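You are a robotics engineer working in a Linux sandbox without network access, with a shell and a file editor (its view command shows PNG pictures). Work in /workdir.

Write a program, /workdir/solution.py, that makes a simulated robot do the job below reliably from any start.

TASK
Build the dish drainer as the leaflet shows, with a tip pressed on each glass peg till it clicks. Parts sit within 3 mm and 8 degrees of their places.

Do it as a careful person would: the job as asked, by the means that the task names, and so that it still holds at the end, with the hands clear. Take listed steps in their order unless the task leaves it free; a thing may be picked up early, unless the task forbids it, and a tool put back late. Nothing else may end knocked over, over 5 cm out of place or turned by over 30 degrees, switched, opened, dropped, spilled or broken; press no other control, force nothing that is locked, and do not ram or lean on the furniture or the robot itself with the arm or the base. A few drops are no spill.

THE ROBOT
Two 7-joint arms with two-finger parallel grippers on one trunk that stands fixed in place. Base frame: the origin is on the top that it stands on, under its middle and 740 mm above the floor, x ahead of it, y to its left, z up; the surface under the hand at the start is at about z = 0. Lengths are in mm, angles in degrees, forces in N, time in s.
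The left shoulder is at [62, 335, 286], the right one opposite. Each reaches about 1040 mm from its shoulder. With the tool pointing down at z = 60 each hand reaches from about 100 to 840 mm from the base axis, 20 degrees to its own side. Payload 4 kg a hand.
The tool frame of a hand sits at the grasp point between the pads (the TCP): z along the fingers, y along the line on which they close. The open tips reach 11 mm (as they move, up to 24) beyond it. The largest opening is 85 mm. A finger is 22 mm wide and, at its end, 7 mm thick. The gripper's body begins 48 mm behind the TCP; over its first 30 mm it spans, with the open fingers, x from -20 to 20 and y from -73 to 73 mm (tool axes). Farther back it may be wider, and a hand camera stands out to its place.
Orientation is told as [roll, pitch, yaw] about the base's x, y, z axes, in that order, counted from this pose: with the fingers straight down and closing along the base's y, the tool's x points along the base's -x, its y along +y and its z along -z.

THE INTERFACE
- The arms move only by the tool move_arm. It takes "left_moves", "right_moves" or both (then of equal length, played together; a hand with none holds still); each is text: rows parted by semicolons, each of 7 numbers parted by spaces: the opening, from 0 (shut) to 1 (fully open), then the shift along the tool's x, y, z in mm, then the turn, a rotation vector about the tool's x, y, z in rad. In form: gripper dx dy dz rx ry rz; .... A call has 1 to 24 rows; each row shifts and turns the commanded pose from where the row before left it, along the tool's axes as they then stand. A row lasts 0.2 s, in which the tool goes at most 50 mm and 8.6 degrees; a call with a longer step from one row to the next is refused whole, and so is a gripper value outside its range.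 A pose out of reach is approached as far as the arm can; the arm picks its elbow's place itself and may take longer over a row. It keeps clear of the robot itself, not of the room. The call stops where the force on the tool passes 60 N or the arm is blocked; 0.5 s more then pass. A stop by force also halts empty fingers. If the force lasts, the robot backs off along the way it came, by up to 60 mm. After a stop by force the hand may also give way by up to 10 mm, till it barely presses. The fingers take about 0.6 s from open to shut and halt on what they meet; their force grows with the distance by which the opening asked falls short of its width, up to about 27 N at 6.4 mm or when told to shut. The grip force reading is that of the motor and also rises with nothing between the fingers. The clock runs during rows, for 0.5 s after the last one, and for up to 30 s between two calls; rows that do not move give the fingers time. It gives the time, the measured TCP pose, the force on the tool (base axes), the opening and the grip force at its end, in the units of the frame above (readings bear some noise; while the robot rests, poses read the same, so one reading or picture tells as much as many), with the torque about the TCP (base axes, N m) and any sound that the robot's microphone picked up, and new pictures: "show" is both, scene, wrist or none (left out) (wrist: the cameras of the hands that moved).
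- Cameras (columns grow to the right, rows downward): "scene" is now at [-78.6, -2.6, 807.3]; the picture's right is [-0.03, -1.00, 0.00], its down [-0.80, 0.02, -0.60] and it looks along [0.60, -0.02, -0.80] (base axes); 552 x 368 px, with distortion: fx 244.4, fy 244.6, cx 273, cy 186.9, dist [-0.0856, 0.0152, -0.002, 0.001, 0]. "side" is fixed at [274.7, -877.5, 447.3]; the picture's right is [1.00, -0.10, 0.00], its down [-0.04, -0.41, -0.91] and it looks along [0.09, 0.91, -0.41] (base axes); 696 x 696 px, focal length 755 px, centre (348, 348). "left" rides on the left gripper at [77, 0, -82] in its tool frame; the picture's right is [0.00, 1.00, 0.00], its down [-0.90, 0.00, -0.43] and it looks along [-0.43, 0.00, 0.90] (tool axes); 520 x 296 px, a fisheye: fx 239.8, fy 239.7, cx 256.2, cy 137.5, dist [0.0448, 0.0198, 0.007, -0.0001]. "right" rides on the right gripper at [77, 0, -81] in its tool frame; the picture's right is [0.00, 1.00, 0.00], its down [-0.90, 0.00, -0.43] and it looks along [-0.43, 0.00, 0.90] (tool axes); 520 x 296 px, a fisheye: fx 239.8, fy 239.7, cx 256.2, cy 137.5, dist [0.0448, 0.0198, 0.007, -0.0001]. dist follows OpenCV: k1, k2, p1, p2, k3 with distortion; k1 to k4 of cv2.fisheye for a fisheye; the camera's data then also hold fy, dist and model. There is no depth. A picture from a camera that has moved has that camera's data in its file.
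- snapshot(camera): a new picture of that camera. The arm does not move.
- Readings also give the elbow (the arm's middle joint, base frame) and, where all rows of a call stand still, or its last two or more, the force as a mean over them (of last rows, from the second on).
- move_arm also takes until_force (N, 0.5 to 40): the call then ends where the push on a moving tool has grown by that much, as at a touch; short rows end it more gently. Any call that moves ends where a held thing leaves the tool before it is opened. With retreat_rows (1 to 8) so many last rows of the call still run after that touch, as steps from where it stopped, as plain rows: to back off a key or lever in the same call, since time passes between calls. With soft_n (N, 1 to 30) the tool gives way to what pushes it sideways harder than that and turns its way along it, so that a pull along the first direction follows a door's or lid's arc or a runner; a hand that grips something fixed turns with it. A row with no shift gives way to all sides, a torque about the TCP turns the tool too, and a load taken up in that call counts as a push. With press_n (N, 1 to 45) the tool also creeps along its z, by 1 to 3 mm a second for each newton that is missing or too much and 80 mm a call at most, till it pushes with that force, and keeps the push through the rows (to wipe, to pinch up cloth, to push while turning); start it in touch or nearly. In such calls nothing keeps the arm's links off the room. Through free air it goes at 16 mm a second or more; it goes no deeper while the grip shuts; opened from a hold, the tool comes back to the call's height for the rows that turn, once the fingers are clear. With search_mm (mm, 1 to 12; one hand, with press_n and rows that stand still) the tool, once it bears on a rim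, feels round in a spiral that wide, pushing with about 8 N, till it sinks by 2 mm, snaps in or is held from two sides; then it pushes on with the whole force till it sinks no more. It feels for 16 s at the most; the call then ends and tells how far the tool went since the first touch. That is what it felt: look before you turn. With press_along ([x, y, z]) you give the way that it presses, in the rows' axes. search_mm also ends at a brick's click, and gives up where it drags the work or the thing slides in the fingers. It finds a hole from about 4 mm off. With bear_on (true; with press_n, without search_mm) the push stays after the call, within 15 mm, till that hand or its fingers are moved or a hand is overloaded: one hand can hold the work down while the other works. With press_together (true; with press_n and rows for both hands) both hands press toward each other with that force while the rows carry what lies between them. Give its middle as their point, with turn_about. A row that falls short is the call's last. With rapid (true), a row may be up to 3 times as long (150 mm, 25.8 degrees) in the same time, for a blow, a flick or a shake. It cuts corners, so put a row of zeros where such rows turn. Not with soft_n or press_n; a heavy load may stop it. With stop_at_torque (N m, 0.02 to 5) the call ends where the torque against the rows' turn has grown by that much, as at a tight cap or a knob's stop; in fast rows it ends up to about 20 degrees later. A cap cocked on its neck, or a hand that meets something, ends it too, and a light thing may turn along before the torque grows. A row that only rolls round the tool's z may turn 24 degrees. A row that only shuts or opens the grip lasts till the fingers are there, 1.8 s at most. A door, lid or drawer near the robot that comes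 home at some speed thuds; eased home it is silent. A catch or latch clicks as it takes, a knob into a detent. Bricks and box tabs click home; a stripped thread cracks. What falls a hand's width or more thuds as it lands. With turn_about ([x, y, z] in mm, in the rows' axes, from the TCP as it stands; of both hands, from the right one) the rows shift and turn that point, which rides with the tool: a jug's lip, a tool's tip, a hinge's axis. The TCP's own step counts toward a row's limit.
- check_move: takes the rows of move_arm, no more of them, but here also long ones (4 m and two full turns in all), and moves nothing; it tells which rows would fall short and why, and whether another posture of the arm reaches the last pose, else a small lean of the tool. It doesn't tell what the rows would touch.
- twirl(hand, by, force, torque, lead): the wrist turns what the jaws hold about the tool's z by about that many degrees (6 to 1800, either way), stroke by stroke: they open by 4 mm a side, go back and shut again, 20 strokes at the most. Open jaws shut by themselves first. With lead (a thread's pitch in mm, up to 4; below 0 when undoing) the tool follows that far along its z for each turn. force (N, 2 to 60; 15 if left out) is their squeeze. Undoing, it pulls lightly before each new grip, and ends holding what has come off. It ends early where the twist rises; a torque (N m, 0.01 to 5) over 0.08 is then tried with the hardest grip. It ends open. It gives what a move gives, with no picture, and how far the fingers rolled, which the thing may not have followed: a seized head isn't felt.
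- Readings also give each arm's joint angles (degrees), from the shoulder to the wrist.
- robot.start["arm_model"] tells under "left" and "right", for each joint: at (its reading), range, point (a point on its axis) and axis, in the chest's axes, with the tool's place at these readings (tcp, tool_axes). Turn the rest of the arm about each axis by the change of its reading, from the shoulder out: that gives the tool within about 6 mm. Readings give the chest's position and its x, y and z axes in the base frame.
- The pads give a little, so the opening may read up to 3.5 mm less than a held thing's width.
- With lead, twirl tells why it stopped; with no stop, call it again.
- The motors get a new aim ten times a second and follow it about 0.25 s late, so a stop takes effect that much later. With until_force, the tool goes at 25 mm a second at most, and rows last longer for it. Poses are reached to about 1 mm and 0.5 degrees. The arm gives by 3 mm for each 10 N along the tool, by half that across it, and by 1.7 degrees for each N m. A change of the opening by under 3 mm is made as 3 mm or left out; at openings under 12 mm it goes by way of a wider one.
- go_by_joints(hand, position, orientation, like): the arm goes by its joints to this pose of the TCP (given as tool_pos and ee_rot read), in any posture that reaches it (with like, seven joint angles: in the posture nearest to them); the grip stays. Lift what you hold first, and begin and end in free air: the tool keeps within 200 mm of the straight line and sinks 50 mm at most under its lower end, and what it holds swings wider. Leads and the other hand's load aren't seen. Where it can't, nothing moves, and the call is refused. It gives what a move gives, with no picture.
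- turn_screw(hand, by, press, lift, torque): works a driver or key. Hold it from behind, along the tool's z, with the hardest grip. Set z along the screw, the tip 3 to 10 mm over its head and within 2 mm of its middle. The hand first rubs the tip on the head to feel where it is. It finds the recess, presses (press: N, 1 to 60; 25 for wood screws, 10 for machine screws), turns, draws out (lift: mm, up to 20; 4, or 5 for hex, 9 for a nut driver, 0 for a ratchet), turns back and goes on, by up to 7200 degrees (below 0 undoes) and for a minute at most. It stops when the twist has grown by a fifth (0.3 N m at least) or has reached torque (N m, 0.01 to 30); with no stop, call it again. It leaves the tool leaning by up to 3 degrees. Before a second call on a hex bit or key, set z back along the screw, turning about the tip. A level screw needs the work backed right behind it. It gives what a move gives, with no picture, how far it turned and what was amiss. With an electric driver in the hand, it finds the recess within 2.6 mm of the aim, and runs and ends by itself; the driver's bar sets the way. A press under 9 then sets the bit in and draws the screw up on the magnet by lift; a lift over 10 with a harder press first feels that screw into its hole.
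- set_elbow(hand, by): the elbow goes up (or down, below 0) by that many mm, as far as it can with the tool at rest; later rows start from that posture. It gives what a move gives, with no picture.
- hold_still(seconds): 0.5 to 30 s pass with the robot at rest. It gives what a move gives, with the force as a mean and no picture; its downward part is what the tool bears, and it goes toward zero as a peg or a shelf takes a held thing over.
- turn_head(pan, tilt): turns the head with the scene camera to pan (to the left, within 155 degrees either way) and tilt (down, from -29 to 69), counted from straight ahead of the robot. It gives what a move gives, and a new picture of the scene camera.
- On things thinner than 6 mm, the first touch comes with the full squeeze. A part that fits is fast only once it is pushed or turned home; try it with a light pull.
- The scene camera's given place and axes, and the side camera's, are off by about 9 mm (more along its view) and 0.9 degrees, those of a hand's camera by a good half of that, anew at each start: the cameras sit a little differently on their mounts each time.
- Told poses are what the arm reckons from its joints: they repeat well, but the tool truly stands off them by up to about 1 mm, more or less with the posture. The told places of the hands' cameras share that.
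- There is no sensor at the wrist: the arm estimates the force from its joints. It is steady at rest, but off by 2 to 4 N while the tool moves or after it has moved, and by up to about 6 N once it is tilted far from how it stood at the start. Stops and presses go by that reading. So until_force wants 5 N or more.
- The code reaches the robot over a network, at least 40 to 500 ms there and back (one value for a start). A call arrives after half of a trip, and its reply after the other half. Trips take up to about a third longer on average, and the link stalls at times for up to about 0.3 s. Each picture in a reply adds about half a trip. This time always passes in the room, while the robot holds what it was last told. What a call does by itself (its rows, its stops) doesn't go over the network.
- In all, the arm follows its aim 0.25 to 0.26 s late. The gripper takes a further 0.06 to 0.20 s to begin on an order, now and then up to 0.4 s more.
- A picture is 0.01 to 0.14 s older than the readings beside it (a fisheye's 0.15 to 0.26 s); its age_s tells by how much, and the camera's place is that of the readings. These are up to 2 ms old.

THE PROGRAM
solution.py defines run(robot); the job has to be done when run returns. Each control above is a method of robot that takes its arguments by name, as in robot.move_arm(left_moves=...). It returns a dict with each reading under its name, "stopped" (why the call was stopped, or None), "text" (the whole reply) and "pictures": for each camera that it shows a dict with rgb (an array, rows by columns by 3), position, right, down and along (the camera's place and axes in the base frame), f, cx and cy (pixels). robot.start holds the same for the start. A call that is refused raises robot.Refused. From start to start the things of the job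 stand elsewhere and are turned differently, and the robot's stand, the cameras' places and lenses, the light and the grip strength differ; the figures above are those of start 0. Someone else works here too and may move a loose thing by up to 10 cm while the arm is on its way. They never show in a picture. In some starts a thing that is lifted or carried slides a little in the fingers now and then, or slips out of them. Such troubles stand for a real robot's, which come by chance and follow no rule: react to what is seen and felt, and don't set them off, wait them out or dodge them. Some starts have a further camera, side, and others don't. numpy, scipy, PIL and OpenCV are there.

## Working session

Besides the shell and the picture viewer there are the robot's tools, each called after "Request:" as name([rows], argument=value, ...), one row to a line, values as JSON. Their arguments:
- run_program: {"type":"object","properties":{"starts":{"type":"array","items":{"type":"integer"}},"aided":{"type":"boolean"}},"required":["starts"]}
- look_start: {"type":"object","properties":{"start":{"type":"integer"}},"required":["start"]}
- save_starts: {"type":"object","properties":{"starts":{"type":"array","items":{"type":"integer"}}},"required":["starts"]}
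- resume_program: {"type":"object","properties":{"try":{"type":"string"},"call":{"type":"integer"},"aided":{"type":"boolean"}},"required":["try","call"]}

Start 0 reads:
time: 0.0
left_tool_pos: [538.0, 74.6, 291.6]
left_ee_rot: [0.0, 0.0, 0.0]
left_contact_force: [0.0, 0.0, 0.0]
left_ft_torque: [0.0, 0.0, 0.0]
left_gripper_width: 85.3
left_grip_force: 0.0
left_joint angles: [17.5, 34.8, -20.7, 63.1, 11.6, 84.0, 144.1]
left_elbow: [289.1, 264.1, 632.9]
right_tool_pos: [468.5, -275.9, 280.7]
right_ee_rot: [0.0, 0.0, 0.0]
right_contact_force: [0.0, 0.0, 0.0]
right_ft_torque: [0.0, 0.0, 0.0]
right_gripper_width: 85.3
right_grip_force: 0.1
right_joint angles: [-38.2, 33.5, -74.4, 91.5, 32.7, 80.2, 140.4]
right_elbow: [232.9, -478.1, 639.9]
chest position: [-0.1, 0.0, 285.7]
chest axes: [[1.0, 0.0004, 0.0], [-0.0004, 1.0, 0.0], [0.0, 0.0, 1.0]]
head pan, tilt: [-1.8, 53.3]
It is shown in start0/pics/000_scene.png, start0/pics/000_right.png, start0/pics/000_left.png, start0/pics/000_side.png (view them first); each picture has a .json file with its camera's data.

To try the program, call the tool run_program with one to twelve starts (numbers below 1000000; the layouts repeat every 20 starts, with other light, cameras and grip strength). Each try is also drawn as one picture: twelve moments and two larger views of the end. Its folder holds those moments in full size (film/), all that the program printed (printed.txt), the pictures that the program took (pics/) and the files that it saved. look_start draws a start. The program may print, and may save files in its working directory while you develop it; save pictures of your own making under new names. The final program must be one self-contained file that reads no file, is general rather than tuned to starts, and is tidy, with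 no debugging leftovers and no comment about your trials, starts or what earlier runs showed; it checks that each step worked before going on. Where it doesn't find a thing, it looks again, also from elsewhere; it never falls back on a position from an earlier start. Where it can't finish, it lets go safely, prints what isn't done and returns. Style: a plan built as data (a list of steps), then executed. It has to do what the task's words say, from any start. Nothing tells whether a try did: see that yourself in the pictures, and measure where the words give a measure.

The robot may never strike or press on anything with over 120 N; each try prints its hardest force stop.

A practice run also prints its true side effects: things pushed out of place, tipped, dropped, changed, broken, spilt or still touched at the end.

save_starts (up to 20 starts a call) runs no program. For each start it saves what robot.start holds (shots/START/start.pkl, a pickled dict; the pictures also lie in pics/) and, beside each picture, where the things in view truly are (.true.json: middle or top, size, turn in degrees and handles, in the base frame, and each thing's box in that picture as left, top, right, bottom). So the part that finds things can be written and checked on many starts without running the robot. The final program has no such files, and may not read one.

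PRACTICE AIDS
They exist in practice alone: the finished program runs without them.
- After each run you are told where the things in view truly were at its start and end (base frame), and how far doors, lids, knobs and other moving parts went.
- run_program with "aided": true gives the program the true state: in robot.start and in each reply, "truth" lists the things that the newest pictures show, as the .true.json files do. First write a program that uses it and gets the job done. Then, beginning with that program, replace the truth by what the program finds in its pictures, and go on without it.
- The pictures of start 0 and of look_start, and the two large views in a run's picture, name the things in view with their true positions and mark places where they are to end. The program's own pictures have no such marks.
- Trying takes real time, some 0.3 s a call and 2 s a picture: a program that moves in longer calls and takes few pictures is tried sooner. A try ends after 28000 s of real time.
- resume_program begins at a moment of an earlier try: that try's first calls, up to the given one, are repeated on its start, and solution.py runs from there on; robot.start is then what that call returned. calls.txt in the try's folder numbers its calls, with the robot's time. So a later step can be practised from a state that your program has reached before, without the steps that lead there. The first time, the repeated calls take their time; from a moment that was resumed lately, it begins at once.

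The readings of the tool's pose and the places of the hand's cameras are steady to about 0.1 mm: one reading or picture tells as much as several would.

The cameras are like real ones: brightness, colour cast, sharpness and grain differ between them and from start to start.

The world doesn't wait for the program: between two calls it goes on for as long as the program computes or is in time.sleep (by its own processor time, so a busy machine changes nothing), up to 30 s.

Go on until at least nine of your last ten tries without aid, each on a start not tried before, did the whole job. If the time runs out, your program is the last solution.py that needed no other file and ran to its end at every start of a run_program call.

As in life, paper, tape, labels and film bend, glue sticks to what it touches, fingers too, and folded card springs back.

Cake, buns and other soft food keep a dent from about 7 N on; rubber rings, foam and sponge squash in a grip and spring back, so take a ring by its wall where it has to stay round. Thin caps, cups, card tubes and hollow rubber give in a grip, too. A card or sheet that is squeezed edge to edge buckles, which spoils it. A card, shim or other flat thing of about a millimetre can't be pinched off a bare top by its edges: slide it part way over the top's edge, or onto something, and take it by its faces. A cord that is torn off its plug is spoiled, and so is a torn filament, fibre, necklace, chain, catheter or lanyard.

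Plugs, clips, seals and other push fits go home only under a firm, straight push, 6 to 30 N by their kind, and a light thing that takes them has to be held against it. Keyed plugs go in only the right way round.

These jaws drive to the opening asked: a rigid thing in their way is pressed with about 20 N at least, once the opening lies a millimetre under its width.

```bash
cd /workdir; ls -laR . | head -50; for f in start0/pics/*.json; do echo $f; cat $f; echo; done; nproc; free -g; python3 -c "import cv2, scipy, numpy; print(cv2.__version__, scipy.__version__, numpy.__version__)"
```

```text
.:
total 16
drwxr-xr-x  4 agent agent 4096 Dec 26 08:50 .
drwxr-xr-x 22 root  root  4096 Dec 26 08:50 ..
drwxr-xr-x  2 agent agent 4096 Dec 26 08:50 pics
drwxr-xr-x  3 agent agent 4096 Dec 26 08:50 start0

./pics:
total 8
drwxr-xr-x 2 agent agent 4096 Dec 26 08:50 .
drwxr-xr-x 4 agent agent 4096 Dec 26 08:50 ..

./start0:
total 12
drwxr-xr-x 3 agent agent 4096 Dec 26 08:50 .
drwxr-xr-x 4 agent agent 4096 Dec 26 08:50 ..
drwxr-xr-x 2 agent agent 4096 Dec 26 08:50 pics

./start0/pics:
total 1436
drwxr-xr-x 2 agent agent   4096 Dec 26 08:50 .
drwxr-xr-x 3 agent agent   4096 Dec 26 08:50 ..
-rw-r--r-- 1 agent agent    262 Jan  1  1970 000_left.json
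-rw-r--r-- 1 agent agent 248688 Jan  1  1970 000_left.png
-rw-r--r-- 1 agent agent    266 Jan  1  1970 000_right.json
-rw-r--r-- 1 agent agent 240524 Jan  1  1970 000_right.png
-rw-r--r-- 1 agent agent    272 Jan  1  1970 000_scene.json
-rw-r--r-- 1 agent agent 289878 Jan  1  1970 000_scene.png
-rw-r--r-- 1 agent agent    195 Jan  1  1970 000_side.json
-rw-r--r-- 1 agent agent 659997 Jan  1  1970 000_side.png
start0/pics/000_left.json
{"position": [460.6, 75.3, 373.3], "right": [-0.0002, 1.0, 0.0005], "down": [0.903, -0.0, 0.4296], "along": [0.4296, 0.0006, -0.903], "f": 239.8, "cx": 256.2, "cy": 137.5, "fy": 239.7, "dist": [0.0448, 0.0198, 0.007, -0.0001], "model": "fisheye", "age_s": 0.223}
start0/pics/000_right.json
{"position": [390.8, -275.7, 362.0], "right": [-0.001, 1.0, 0.002], "down": [0.9027, 0.0001, 0.4303], "along": [0.4303, 0.0022, -0.9027], "f": 239.8, "cx": 256.2, "cy": 137.5, "fy": 239.7, "dist": [0.0448, 0.0198, 0.007, -0.0001], "model": "fisheye", "age_s": 0.197}
start0/pics/000_scene.json
{"position": [-78.6, -2.6, 807.3], "right": [-0.0305, -0.9995, 0.0], "down": [-0.8019, 0.0245, -0.5969], "along": [0.5967, -0.0182, -0.8023], "f": 244.4, "cx": 273.0, "cy": 186.9, "fy": 244.6, "dist": [-0.0856, 0.0152, -0.002, 0.001, 0], "model": "radial", "age_s": 0.035}
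start0/pics/000_side.json
{"position": [274.7, -877.5, 447.3], "right": [0.9954, -0.0956, 0.0], "down": [-0.039, -0.4063, -0.9129], "along": [0.0873, 0.9087, -0.4082], "f": 754.7, "cx": 348.0, "cy": 348.0, "age_s": 0.022}
2
               total        used        free      shared  buff/cache   available
Mem:               3           0           3           0           0           3
Swap:              0           0           0
4.12.0 1.16.1 2.3.5
```

View /workdir/start0/pics/000_scene.png

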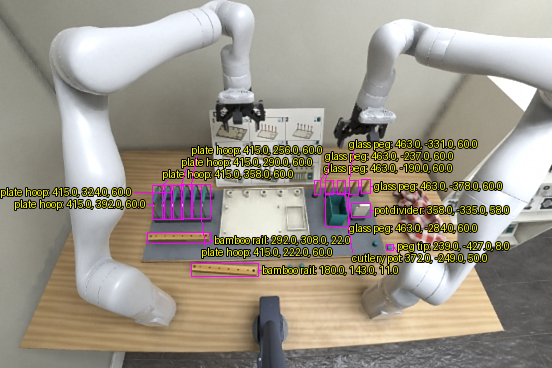

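View /workdir/start0/pics/000_right.png

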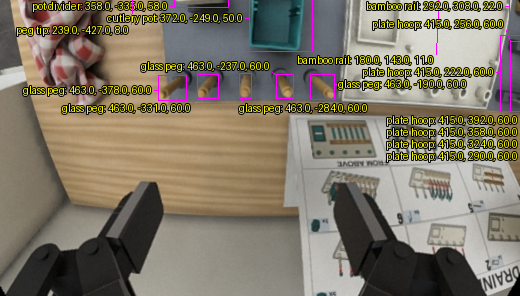

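View /workdir/start0/pics/000_left.png

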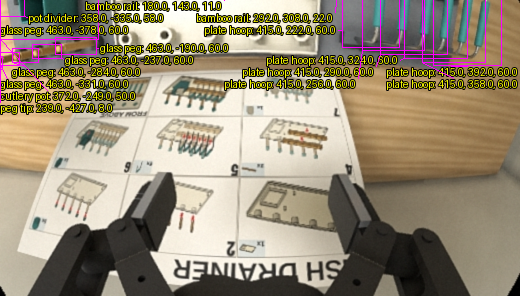

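View /workdir/start0/pics/000_side.png

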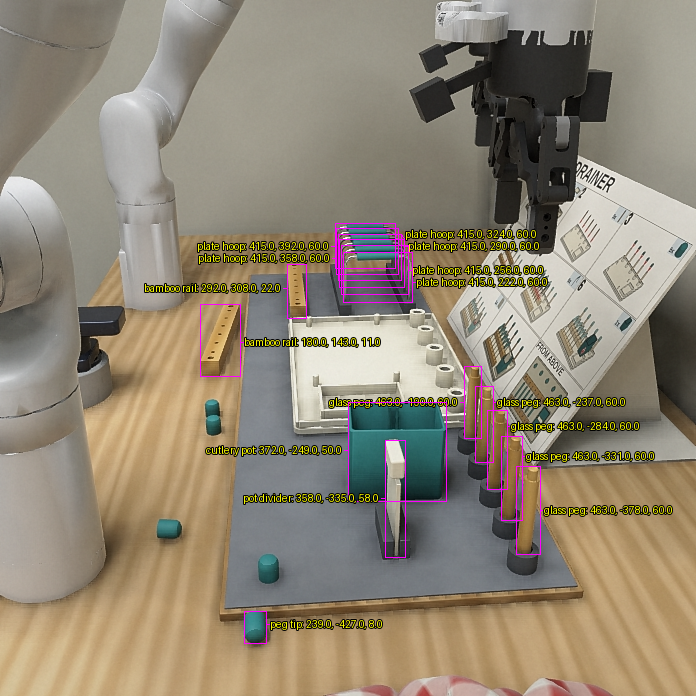

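Request:
save_starts(starts=[0,1,2,3,4,5,6,7,8,9,10,11,12,13,14,15,16,17,18,19])

```text
shots/0: start.pkl, pics/000_scene.true.json, pics/000_right.true.json, pics/000_left.true.json, pics/000_side.true.json
shots/1: start.pkl, pics/000_scene.true.json, pics/000_right.true.json, pics/000_left.true.json, pics/000_side.true.json
shots/2: start.pkl, pics/000_scene.true.json, pics/000_right.true.json, pics/000_left.true.json, pics/000_side.true.json
shots/3: start.pkl, pics/000_scene.true.json, pics/000_right.true.json, pics/000_left.true.json, pics/000_side.true.json
shots/4: start.pkl, pics/000_scene.true.json, pics/000_right.true.json, pics/000_left.true.json, pics/000_side.true.json
shots/5: start.pkl, pics/000_scene.true.json, pics/000_right.true.json, pics/000_left.true.json, pics/000_side.true.json
shots/6: start.pkl, pics/000_scene.true.json, pics/000_right.true.json, pics/000_left.true.json, pics/000_side.true.json
shots/7: start.pkl, pics/000_scene.true.json, pics/000_right.true.json, pics/000_left.true.json, pics/000_side.true.json
shots/8: start.pkl, pics/000_scene.true.json, pics/000_right.true.json, pics/000_left.true.json, pics/000_side.true.json
shots/9: start.pkl, pics/000_scene.true.json, pics/000_right.true.json, pics/000_left.true.json, pics/000_side.true.json
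shots/10: start.pkl, pics/000_scene.true.json, pics/000_right.true.json, pics/000_left.true.json, pics/000_side.true.json
shots/11: start.pkl, pics/000_scene.true.json, pics/000_right.true.json, pics/000_left.true.json, pics/000_side.true.json
shots/12: start.pkl, pics/000_scene.true.json, pics/000_right.true.json, pics/000_left.true.json, pics/000_side.true.json
shots/13: start.pkl, pics/000_scene.true.json, pics/000_right.true.json, pics/000_left.true.json, pics/000_side.true.json
shots/14: start.pkl, pics/000_scene.true.json, pics/000_right.true.json, pics/000_left.true.json, pics/000_side.true.json
shots/15: start.pkl, pics/000_scene.true.json, pics/000_right.true.json, pics/000_left.true.json, pics/000_side.true.json
shots/16: start.pkl, pics/000_scene.true.json, pics/000_right.true.json, pics/000_left.true.json, pics/000_side.true.json
shots/17: start.pkl, pics/000_scene.true.json, pics/000_right.true.json, pics/000_left.true.json, pics/000_side.true.json
shots/18: start.pkl, pics/000_scene.true.json, pics/000_right.true.json, pics/000_left.true.json, pics/000_side.true.json
shots/19: start.pkl, pics/000_scene.true.json, pics/000_right.true.json, pics/000_left.true.json, pics/000_side.true.json
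```

Request:
look_start(start=1)

```text
time: 0.0
left_tool_pos: [440.9, 131.6, 343.5]
left_ee_rot: [0.0, -0.1, 0.0]
left_contact_force: [0.0, 0.0, 0.0]
left_ft_torque: [0.0, 0.0, 0.0]
left_gripper_width: 85.1
left_grip_force: 0.1
left_joint angles: [6.3, 18.8, -30.3, 79.8, 9.5, 83.9, 143.7]
left_elbow: [192.0, 321.9, 684.8]
right_tool_pos: [373.3, -268.3, 337.7]
right_ee_rot: [0.0, 0.0, 0.0]
right_contact_force: [0.0, 0.0, 0.0]
right_ft_torque: [0.0, 0.0, 0.0]
right_gripper_width: 85.1
right_grip_force: 0.0
right_joint angles: [119.5, -31.5, 72.9, 101.0, 30.0, 89.3, 130.3]
right_elbow: [174.0, -512.0, 647.9]
chest position: [0.1, 0.0, 285.8]
chest axes: [[1.0, 0.0, 0.0], [0.0, 1.0, 0.0], [0.0, 0.0, 1.0]]
head pan, tilt: [7.0, 67.7]
pictures: runs/002_start1/pics/000_scene.png, runs/002_start1/pics/000_right.png, runs/002_start1/pics/000_left.png, runs/002_start1/pics/000_side.png
```

```bash
cd /workdir; ls shots/0 shots/0/pics; cat shots/0/pics/000_scene.true.json; echo; python3 -c "
import pickle
d=pickle.load(open('shots/0/start.pkl','rb'))
for k,v in d.items():
    if k=='pictures':
        for c,p in v.items(): print(c,{a:(b if a!='rgb' else b.shape) for a,b in p.items()})
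    else: print(k,':',v)
"
```

```text
shots/0:
pics
start.pkl

shots/0/pics:
000_left.json
000_left.png
000_left.true.json
000_right.json
000_right.png
000_right.true.json
000_scene.json
000_scene.png
000_scene.true.json
000_side.json
000_side.png
000_side.true.json
{"time_s": 0.0, "things": [{"name": "bamboo rail", "centre": [180.0, 143.0, 11.0], "size": [212.0, 24.0, 22.0], "yaw": 85.0, "tilt": 0, "foot_top_z": [0.0, 22.0], "box": [191, 263, 258, 276]}, {"name": "bamboo rail", "centre": [292.0, 308.0, 22.0], "size": [212.0, 24.0, 22.0], "yaw": -90.0, "tilt": 0, "foot_top_z": [11.0, 33.0], "box": [147, 232, 210, 243]}, {"name": "plate hoop", "centre": [415.0, 392.0, 60.0], "size": [12.0, 106.0, 98.0], "yaw": -90.0, "tilt": 2, "foot_top_z": [11.0, 109.0], "box": [152, 185, 164, 219]}, {"name": "plate hoop", "centre": [415.0, 358.0, 60.0], "size": [12.0, 106.0, 98.0], "yaw": -90.0, "tilt": 2, "foot_top_z": [11.0, 109.0], "box": [162, 185, 173, 219]}, {"name": "plate hoop", "centre": [415.0, 324.0, 60.0], "size": [12.0, 106.0, 98.0], "yaw": -90.0, "tilt": 2, "foot_top_z": [11.0, 109.0], "box": [171, 185, 183, 219]}, {"name": "plate hoop", "centre": [415.0, 290.0, 60.0], "size": [12.0, 106.0, 98.0], "yaw": -90.0, "tilt": 2, "foot_top_z": [11.0, 109.0], "box": [181, 184, 192, 218]}, {"name": "plate hoop", "centre": [415.0, 256.0, 60.0], "size": [12.0, 106.0, 98.0], "yaw": -90.0, "tilt": 2, "foot_top_z": [11.0, 109.0], "box": [191, 184, 201, 218]}, {"name": "plate hoop", "centre": [415.0, 222.0, 60.0], "size": [12.0, 106.0, 98.0], "yaw": -90.0, "tilt": 2, "foot_top_z": [11.0, 109.0], "box": [201, 184, 210, 218]}, {"name": "glass peg", "centre": [463.0, -190.0, 60.0], "size": [12.0, 12.0, 98.0], "yaw": -90.0, "tilt": 0, "foot_top_z": [11.0, 109.0], "box": [314, 180, 320, 194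]}, {"name": "glass peg", "centre": [463.0, -237.0, 60.0], "size": [12.0, 12.0, 98.0], "yaw": -90.0, "tilt": 0, "foot_top_z": [11.0, 109.0], "box": [325, 180, 333, 194]}, {"name": "glass peg", "centre": [463.0, -284.0, 60.0], "size": [12.0, 12.0, 98.0], "yaw": -90.0, "tilt": 0, "foot_top_z": [11.0, 109.0], "box": [337, 180, 345, 194]}, {"name": "glass peg", "centre": [463.0, -331.0, 60.0], "size": [12.0, 12.0, 98.0], "yaw": -90.0, "tilt": 0, "foot_top_z": [11.0, 109.0], "box": [349, 180, 358, 194]}, {"name": "glass peg", "centre": [463.0, -378.0, 60.0], "size": [12.0, 12.0, 98.0], "yaw": -90.0, "tilt": 0, "foot_top_z": [11.0, 109.0], "box": [361, 179, 370, 193]}, {"name": "cutlery pot", "centre": [372.0, -249.0, 50.0], "size": [56.0, 90.0, 78.0], "yaw": -94.0, "tilt": 0, "foot_top_z": [11.0, 89.0], "box": [325, 193, 348, 226]}, {"name": "pot divider", "centre": [358.0, -335.0, 58.0], "size": [49.0, 12.0, 94.0], "yaw": -90.0, "tilt": 0, "foot_top_z": [11.0, 105.0], "box": [351, 203, 370, 217]}, {"name": "peg tip", "centre": [239.0, -427.0, 8.0], "size": [17.0, 17.0, 20.0], "yaw": 2.0, "tilt": 90, "foot_top_z": [-2.0, 18.0], "box": [386, 244, 393, 250]}]}
stopped : None
text : time: 0.0
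left_tool_pos: [538.0, 74.6, 291.6]
left_ee_rot: [0.0, 0.0, 0.0]
left_contact_force: [0.0, 0.0, 0.0]
left_ft_torque: [0.0, 0.0, 0.0]
left_gripper_width: 85.3
left_grip_force: 0.0
left_joint angles: [17.5, 34.8, -20.7, 63.1, 11.6, 84.0, 144.1]
left_elbow: [289.1, 264.1, 632.9]
right_tool_pos: [468.5, -275.9, 280.7]
right_ee_rot: [0.0, 0.0, 0.0]
right_contact_force: [0.0, 0.0, 0.0]
right_ft_torque: [0.0, 0.0, 0.0]
right_gripper_width: 85.3
right_grip_force: 0.1
right_joint angles: [-38.2, 33.5, -74.4, 91.5, 32.7, 80.2, 140.4]
right_elbow: [232.9, -478.1, 639.9]
chest position: [-0.1, 0.0, 285.7]
chest axes: [[1.0, 0.0004, 0.0], [-0.0004, 1.0, 0.0], [0.0, 0.0, 1.0]]
head pan, tilt: [-1.8, 53.3]
time : 0.0
left_tool_pos : [538.0, 74.6, 291.6]
left_ee_rot : [0.0, 0.0, 0.0]
left_contact_force : [0.0, 0.0, 0.0]
left_ft_torque : [0.0, 0.0, 0.0]
left_gripper_width : 85.3
left_grip_force : 0.0
left_joint angles : [17.5, 34.8, -20.7, 63.1, 11.6, 84.0, 144.1]
left_elbow : [289.1, 264.1, 632.9]
right_tool_pos : [468.5, -275.9, 280.7]
right_ee_rot : [0.0, 0.0, 0.0]
right_contact_force : [0.0, 0.0, 0.0]
right_ft_torque : [0.0, 0.0, 0.0]
right_gripper_width : 85.3
right_grip_force : 0.1
right_joint angles : [-38.2, 33.5, -74.4, 91.5, 32.7, 80.2, 140.4]
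right_elbow : [232.9, -478.1, 639.9]
chest position : [-0.1, 0.0, 285.7]
chest axes : [[1.0, 0.0004, 0.0], [-0.0004, 1.0, 0.0], [0.0, 0.0, 1.0]]
head pan, tilt : [-1.8, 53.3]
scene {'position': array([-78.6,  -2.6, 807.3]), 'right': array([-0.0305, -0.9995,  0.    ]), 'down': array([-0.8019,  0.0245, -0.5969]), 'along': array([ 0.5967, -0.0182, -0.8023]), 'f': 244.4, 'cx': 273.0, 'cy': 186.9, 'fy': 244.6, 'dist': array([-0.0856,  0.0152, -0.002 ,  0.001 ,  0.    ]), 'model': 'radial', 'age_s': 0.035, 'rgb': (368, 552, 3)}
right {'position': array([ 390.8, -275.7,  362. ]), 'right': array([-0.001,  1.   ,  0.002]), 'down': array([9.027e-01, 1.000e-04, 4.303e-01]), 'along': array([ 0.4303,  0.0022, -0.9027]), 'f': 239.8, 'cx': 256.2, 'cy': 137.5, 'fy': 239.7, 'dist': array([ 0.0448,  0.0198,  0.007 , -0.0001]), 'model': 'fisheye', 'age_s': 0.197, 'rgb': (296, 520, 3)}
left {'position': array([460.6,  75.3, 373.3]), 'right': array([-2.e-04,  1.e+00,  5.e-04]), 'down': array([ 0.903 , -0.    ,  0.4296]), 'along': array([ 4.296e-01,  6.000e-04, -9.030e-01]), 'f': 239.8, 'cx': 256.2, 'cy': 137.5, 'fy': 239.7, 'dist': array([ 0.0448,  0.0198,  0.007 , -0.0001]), 'model': 'fisheye', 'age_s': 0.223, 'rgb': (296, 520, 3)}
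side {'position': array([ 274.7, -877.5,  447.3]), 'right': array([ 0.9954, -0.0956,  0.    ]), 'down': array([-0.039 , -0.4063, -0.9129]), 'along': array([ 0.0873,  0.9087, -0.4082]), 'f': 754.7, 'cx': 348.0, 'cy': 348.0, 'age_s': 0.022, 'rgb': (696, 696, 3)}
arm_model : {'left': {'at': [17.51, 34.77, -20.68, 63.13, 11.63, 83.98, 144.06], 'range': [[-175.0, 175.0], [-126.0, 126.0], [-175.0, 175.0], [2.0, 145.0], [-175.0, 175.0], [-117.0, 117.0], [-175.0, 175.0]], 'point': [[60.0, 330.0, -128.3], [61.6, 335.1, 0.0], [177.9, 305.1, 172.9], [288.8, 263.9, 347.0], [453.0, 137.0, 326.4], [538.1, 74.9, 315.4], [538.0, 74.7, 147.9]], 'axis': [[0.0, 0.0, -1.0], [0.3009, 0.9536, 0.0], [0.5438, -0.1716, 0.8215], [0.5581, 0.8049, -0.2014], [0.8048, -0.5842, -0.1046], [0.5874, 0.8093, -0.0008], [-0.0003, -0.0009, -1.0]], 'slides': [False, False, False, False, False, False, False], 'tcp': [538.0, 74.5, 5.9], 'tool_axes': [[-1.0, 0.0005, 0.0003], [0.0005, 1.0, -0.0009], [-0.0003, -0.0009, -1.0]]}, 'right': {'at': [-38.16, 33.49, -74.43, 91.45, 32.66, 80.22, 140.44], 'range': [[-175.0, 175.0], [-126.0, 126.0], [-175.0, 175.0], [2.0, 145.0], [-175.0, 175.0], [-117.0, 117.0], [-175.0, 175.0]], 'point': [[60.0, -330.0, -128.3], [56.7, -334.2, 0.0], [144.0, -411.0, 175.5], [232.3, -478.2, 354.3], [387.8, -342.9, 322.4], [468.2, -276.2, 304.5], [468.2, -276.1, 137.1]], 'axis': [[0.0, 0.0, 1.0], [0.6178, 0.7863, 0.0], [-0.4339, 0.341, -0.8339], [-0.4659, 0.7074, 0.5316], [-0.7599, -0.6276, 0.1692], [-0.6368, 0.771, -0.0003], [-0.0007, -0.0002, 1.0]], 'slides': [False, False, False, False, False, False, False], 'tcp': [468.2, -276.1, -5.0], 'tool_axes': [[-1.0, 0.0001, -0.0007], [0.0001, 1.0, 0.0002], [0.0007, 0.0002, -1.0]]}}
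```

View /workdir/runs/002_start1/pics/000_side.png

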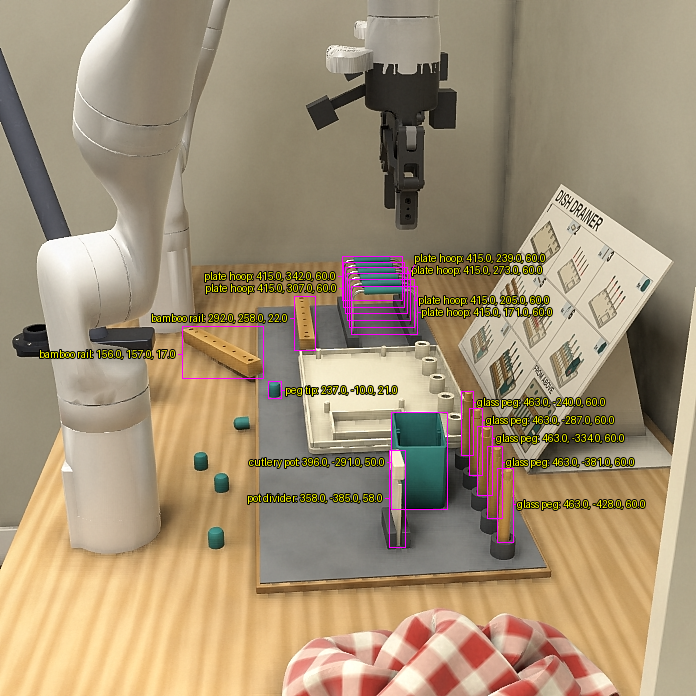

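View /workdir/runs/002_start1/pics/000_scene.png

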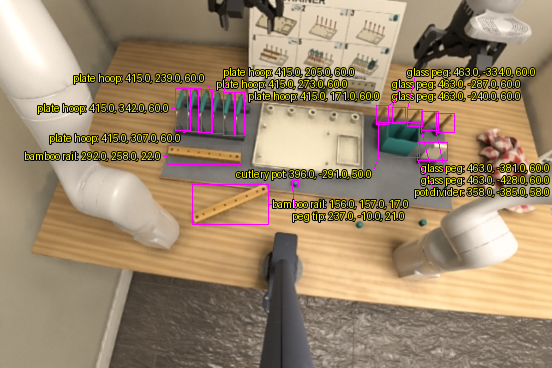

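```bash
cd /workdir; mkdir -p v; cat > mont.py <<'E'
import pickle, cv2, numpy as np, json
ims=[];sides=[]
for s in range(20):
    d=pickle.load(open(f'shots/{s}/start.pkl','rb'))
    im=d['pictures']['scene']['rgb'][:,:,::-1].copy()
    cv2.putText(im,str(s),(5,25),0,0.9,(0,0,255),2)
    ims.append(im)
    print(s,list(d['pictures']),d['left_tool_pos'],d['right_tool_pos'],d['head pan, tilt'],d['pictures']['scene']['position'],d['pictures']['scene']['f'],d['chest position'],d['left_joint angles'],d['right_joint angles'])
    if 'side' in d['pictures']:
        im=d['pictures']['side']['rgb'][:,:,::-1].copy()
        cv2.putText(im,str(s),(5,25),0,0.9,(0,0,255),2)
        sides.append(im)
for k in range(4):
    g=ims[k*6:k*6+6]
    while len(g)<6: g.append(g[0]*0)
    cv2.imwrite(f'v/scene{k}.png',np.vstack([np.hstack(g[:3]),np.hstack(g[3:])]))
for k in range(4):
    g=sides[k*6:k*6+6]
    if not g: break
    while len(g)<6: g.append(g[0]*0)
    cv2.imwrite(f'v/side{k}.png',np.vstack([np.hstack(g[:3]),np.hstack(g[3:])]))
E
python3 mont.py
```

```text
0 ['scene', 'right', 'left', 'side'] [538.0, 74.6, 291.6] [468.5, -275.9, 280.7] [-1.8, 53.3] [-78.6  -2.6 807.3] 244.4 [-0.1, 0.0, 285.7] [17.5, 34.8, -20.7, 63.1, 11.6, 84.0, 144.1] [-38.2, 33.5, -74.4, 91.5, 32.7, 80.2, 140.4]
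1 ['scene', 'right', 'left', 'side'] [440.9, 131.6, 343.5] [373.3, -268.3, 337.7] [7.0, 67.7] [-98.4   7.5 789.2] 294.7 [0.1, 0.0, 285.8] [6.3, 18.8, -30.3, 79.8, 9.5, 83.9, 143.7] [119.5, -31.5, 72.9, 101.0, 30.0, 89.3, 130.3]
2 ['scene', 'right', 'left', 'side'] [497.1, 219.5, 262.6] [436.9, -142.8, 317.4] [8.1, 63.9] [-93.1   9.6 793.5] 309.7 [-0.1, -0.0, 285.7] [-18.4, 30.3, -51.9, 86.7, 24.3, 74.9, 143.9] [-1.7, 19.8, -39.5, 85.3, 12.6, 79.3, 141.6]
3 ['scene', 'right', 'left', 'side'] [430.7, 617.0, 250.6] [376.3, 1.8, 358.5] [25.8, 53.0] [-86.3  35.6 807.8] 268.7 [0.0, 0.1, 285.9] [-24.8, 24.8, 19.6, 86.4, -8.6, 70.2, -134.3] [47.3, 20.0, 1.7, 72.4, -0.6, 87.6, 134.3]
4 ['scene', 'right', 'left', 'side'] [426.0, 173.6, 310.8] [480.6, -254.7, 260.4] [9.8, 68.8] [-100.4   10.2  788. ] 245.3 [0.1, -0.1, 285.5] [-2.0, 15.5, -32.8, 90.4, 8.6, 76.6, 148.3] [-31.3, 33.2, -66.6, 91.3, 31.1, 76.2, 140.3]
5 ['scene', 'right', 'left', 'side'] [437.9, 140.4, 338.3] [491.8, -319.1, 281.9] [4.3, 66.4] [-96.2   4.8 790.6] 306.5 [0.1, 0.0, 285.8] [5.9, 17.8, -29.0, 81.9, 8.7, 82.6, 145.3] [-38.9, 31.9, -65.6, 87.6, 29.4, 79.5, 151.1]
6 ['scene', 'right', 'left', 'side'] [475.2, 263.4, 311.6] [435.1, -149.7, 266.0] [-4.8, 68.8] [-99.6  -5.2 788.1] 270.2 [0.0, -0.0, 285.7] [-30.7, 26.4, -61.0, 85.8, 23.2, 81.4, 148.7] [-0.4, 20.8, -36.0, 93.1, 12.8, 70.2, 141.8]
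7 ['scene', 'right', 'left', 'side'] [458.5, 290.8, 250.8] [373.7, -45.4, 353.9] [0.5, 64.9] [-9.380e+01  6.000e-01  7.923e+02] 267.7 [-0.1, -0.0, 285.7] [-21.8, 19.7, -36.6, 97.7, 12.5, 66.7, 161.9] [42.0, 15.1, 0.0, 80.0, -0.1, 84.8, 138.0]
8 ['scene', 'right', 'left', 'side'] [455.4, 64.8, 253.9] [498.8, -375.7, 300.7] [-5.0, 64.5] [-93.4  -5.9 792.8] 272.5 [-0.1, -0.0, 286.0] [19.6, 27.0, -22.0, 83.4, 10.4, 71.5, 137.2] [37.2, 29.2, 69.4, 86.5, -27.3, 83.1, -146.9]
9 ['scene', 'right', 'left', 'side'] [453.6, 299.7, 252.7] [444.2, -118.5, 258.0] [11.4, 60.2] [-88.7  14.4 798. ] 253.9 [0.1, -0.1, 285.9] [-44.0, 35.2, -77.5, 98.0, 35.5, 76.2, 139.5] [5.1, 24.0, -34.4, 90.0, 14.1, 70.4, 138.1]
10 ['scene', 'right', 'left', 'side'] [541.2, -47.1, 323.7] [428.2, -500.5, 259.8] [-14.5, 63.9] [-94.5 -17.  793.5] 262.1 [-0.0, -0.1, 285.9] [33.7, 46.7, -15.2, 33.8, 11.2, 100.3, 137.7] [5.1, 18.0, 40.2, 97.8, -12.4, 68.7, -141.7]
11 ['scene', 'right', 'left', 'side'] [494.0, 226.3, 252.3] [482.2, -251.0, 306.1] [10.2, 64.5] [-94.1  11.8 792.9] 307.6 [0.0, -0.1, 285.7] [-12.9, 26.5, -39.5, 89.1, 17.5, 70.6, 150.5] [-32.1, 33.4, -72.5, 84.8, 31.8, 84.8, 139.6]
12 ['scene', 'right', 'left', 'side'] [459.2, -33.1, 360.3] [396.3, -371.4, 321.8] [-9.8, 62.2] [-90.9 -12.  795.5] 259.0 [-0.1, -0.0, 286.0] [28.4, 35.7, -32.0, 51.3, 18.1, 96.9, 126.9] [109.0, -38.7, 73.6, 100.6, 36.9, 91.7, 141.7]
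13 ['scene', 'right', 'left', 'side'] [446.5, 109.2, 263.5] [459.0, -290.7, 290.5] [-4.5, 62.4] [-90.5  -5.5 795.2] 286.9 [0.1, 0.2, 285.9] [11.9, 23.1, -25.8, 88.2, 10.4, 71.1, 140.7] [-43.4, 38.5, -85.9, 92.0, 38.6, 85.8, 135.4]
14 ['scene', 'right', 'left', 'side'] [380.7, 498.4, 325.3] [372.3, 51.6, 316.4] [37.5, 57.0] [-98.9  46.9 802.3] 257.0 [0.0, -0.1, 285.7] [-7.5, 7.4, 23.6, 95.7, -3.0, 77.5, -148.4] [50.4, 25.5, -0.2, 71.7, 0.1, 82.8, 129.4]
15 ['scene', 'right', 'left', 'side'] [453.5, 299.7, 269.6] [437.0, -143.3, 324.6] [13.6, 60.0] [-89.   17.1 798.3] 300.8 [-0.2, -0.0, 285.8] [-44.0, 32.7, -76.2, 95.9, 32.5, 77.5, 142.5] [-2.8, 20.1, -41.4, 84.0, 13.2, 81.0, 141.0]
16 ['scene', 'right', 'left', 'side'] [438.9, 137.3, 326.3] [494.0, -227.4, 303.6] [14.8, 62.5] [-92.7  17.7 795.1] 277.1 [0.1, 0.0, 285.7] [-2.6, 21.0, -42.8, 83.0, 14.3, 81.5, 139.6] [-25.4, 32.9, -66.2, 82.2, 30.1, 84.0, 139.7]
17 ['scene', 'right', 'left', 'side'] [459.8, 0.6, 360.4] [498.9, -595.4, 273.9] [-14.6, 62.7] [-92.9 -17.5 794.9] 237.0 [-0.2, -0.1, 285.7] [43.5, 28.9, 8.0, 58.3, -3.8, 93.0, 143.3] [-13.4, 30.9, 31.1, 74.3, -15.7, 79.0, -136.2]
18 ['scene', 'right', 'left', 'side'] [414.1, 628.2, 269.2] [375.9, 21.7, 332.6] [25.6, 62.5] [-97.2  30.1 795.2] 283.1 [-0.2, -0.2, 285.7] [-29.7, 23.0, 15.6, 85.2, -6.3, 72.8, -134.0] [48.8, 22.4, 1.3, 73.6, -0.4, 84.1, 132.5]
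19 ['scene', 'right', 'left', 'side'] [520.2, 349.2, 302.2] [444.4, -117.1, 284.9] [8.5, 68.0] [-99.1   9.1 788.8] 265.4 [-0.1, 0.1, 285.7] [36.9, 31.0, 66.2, 82.4, -28.3, 84.7, -151.2] [4.5, 23.1, -35.7, 86.4, 13.8, 75.0, 138.4]
```

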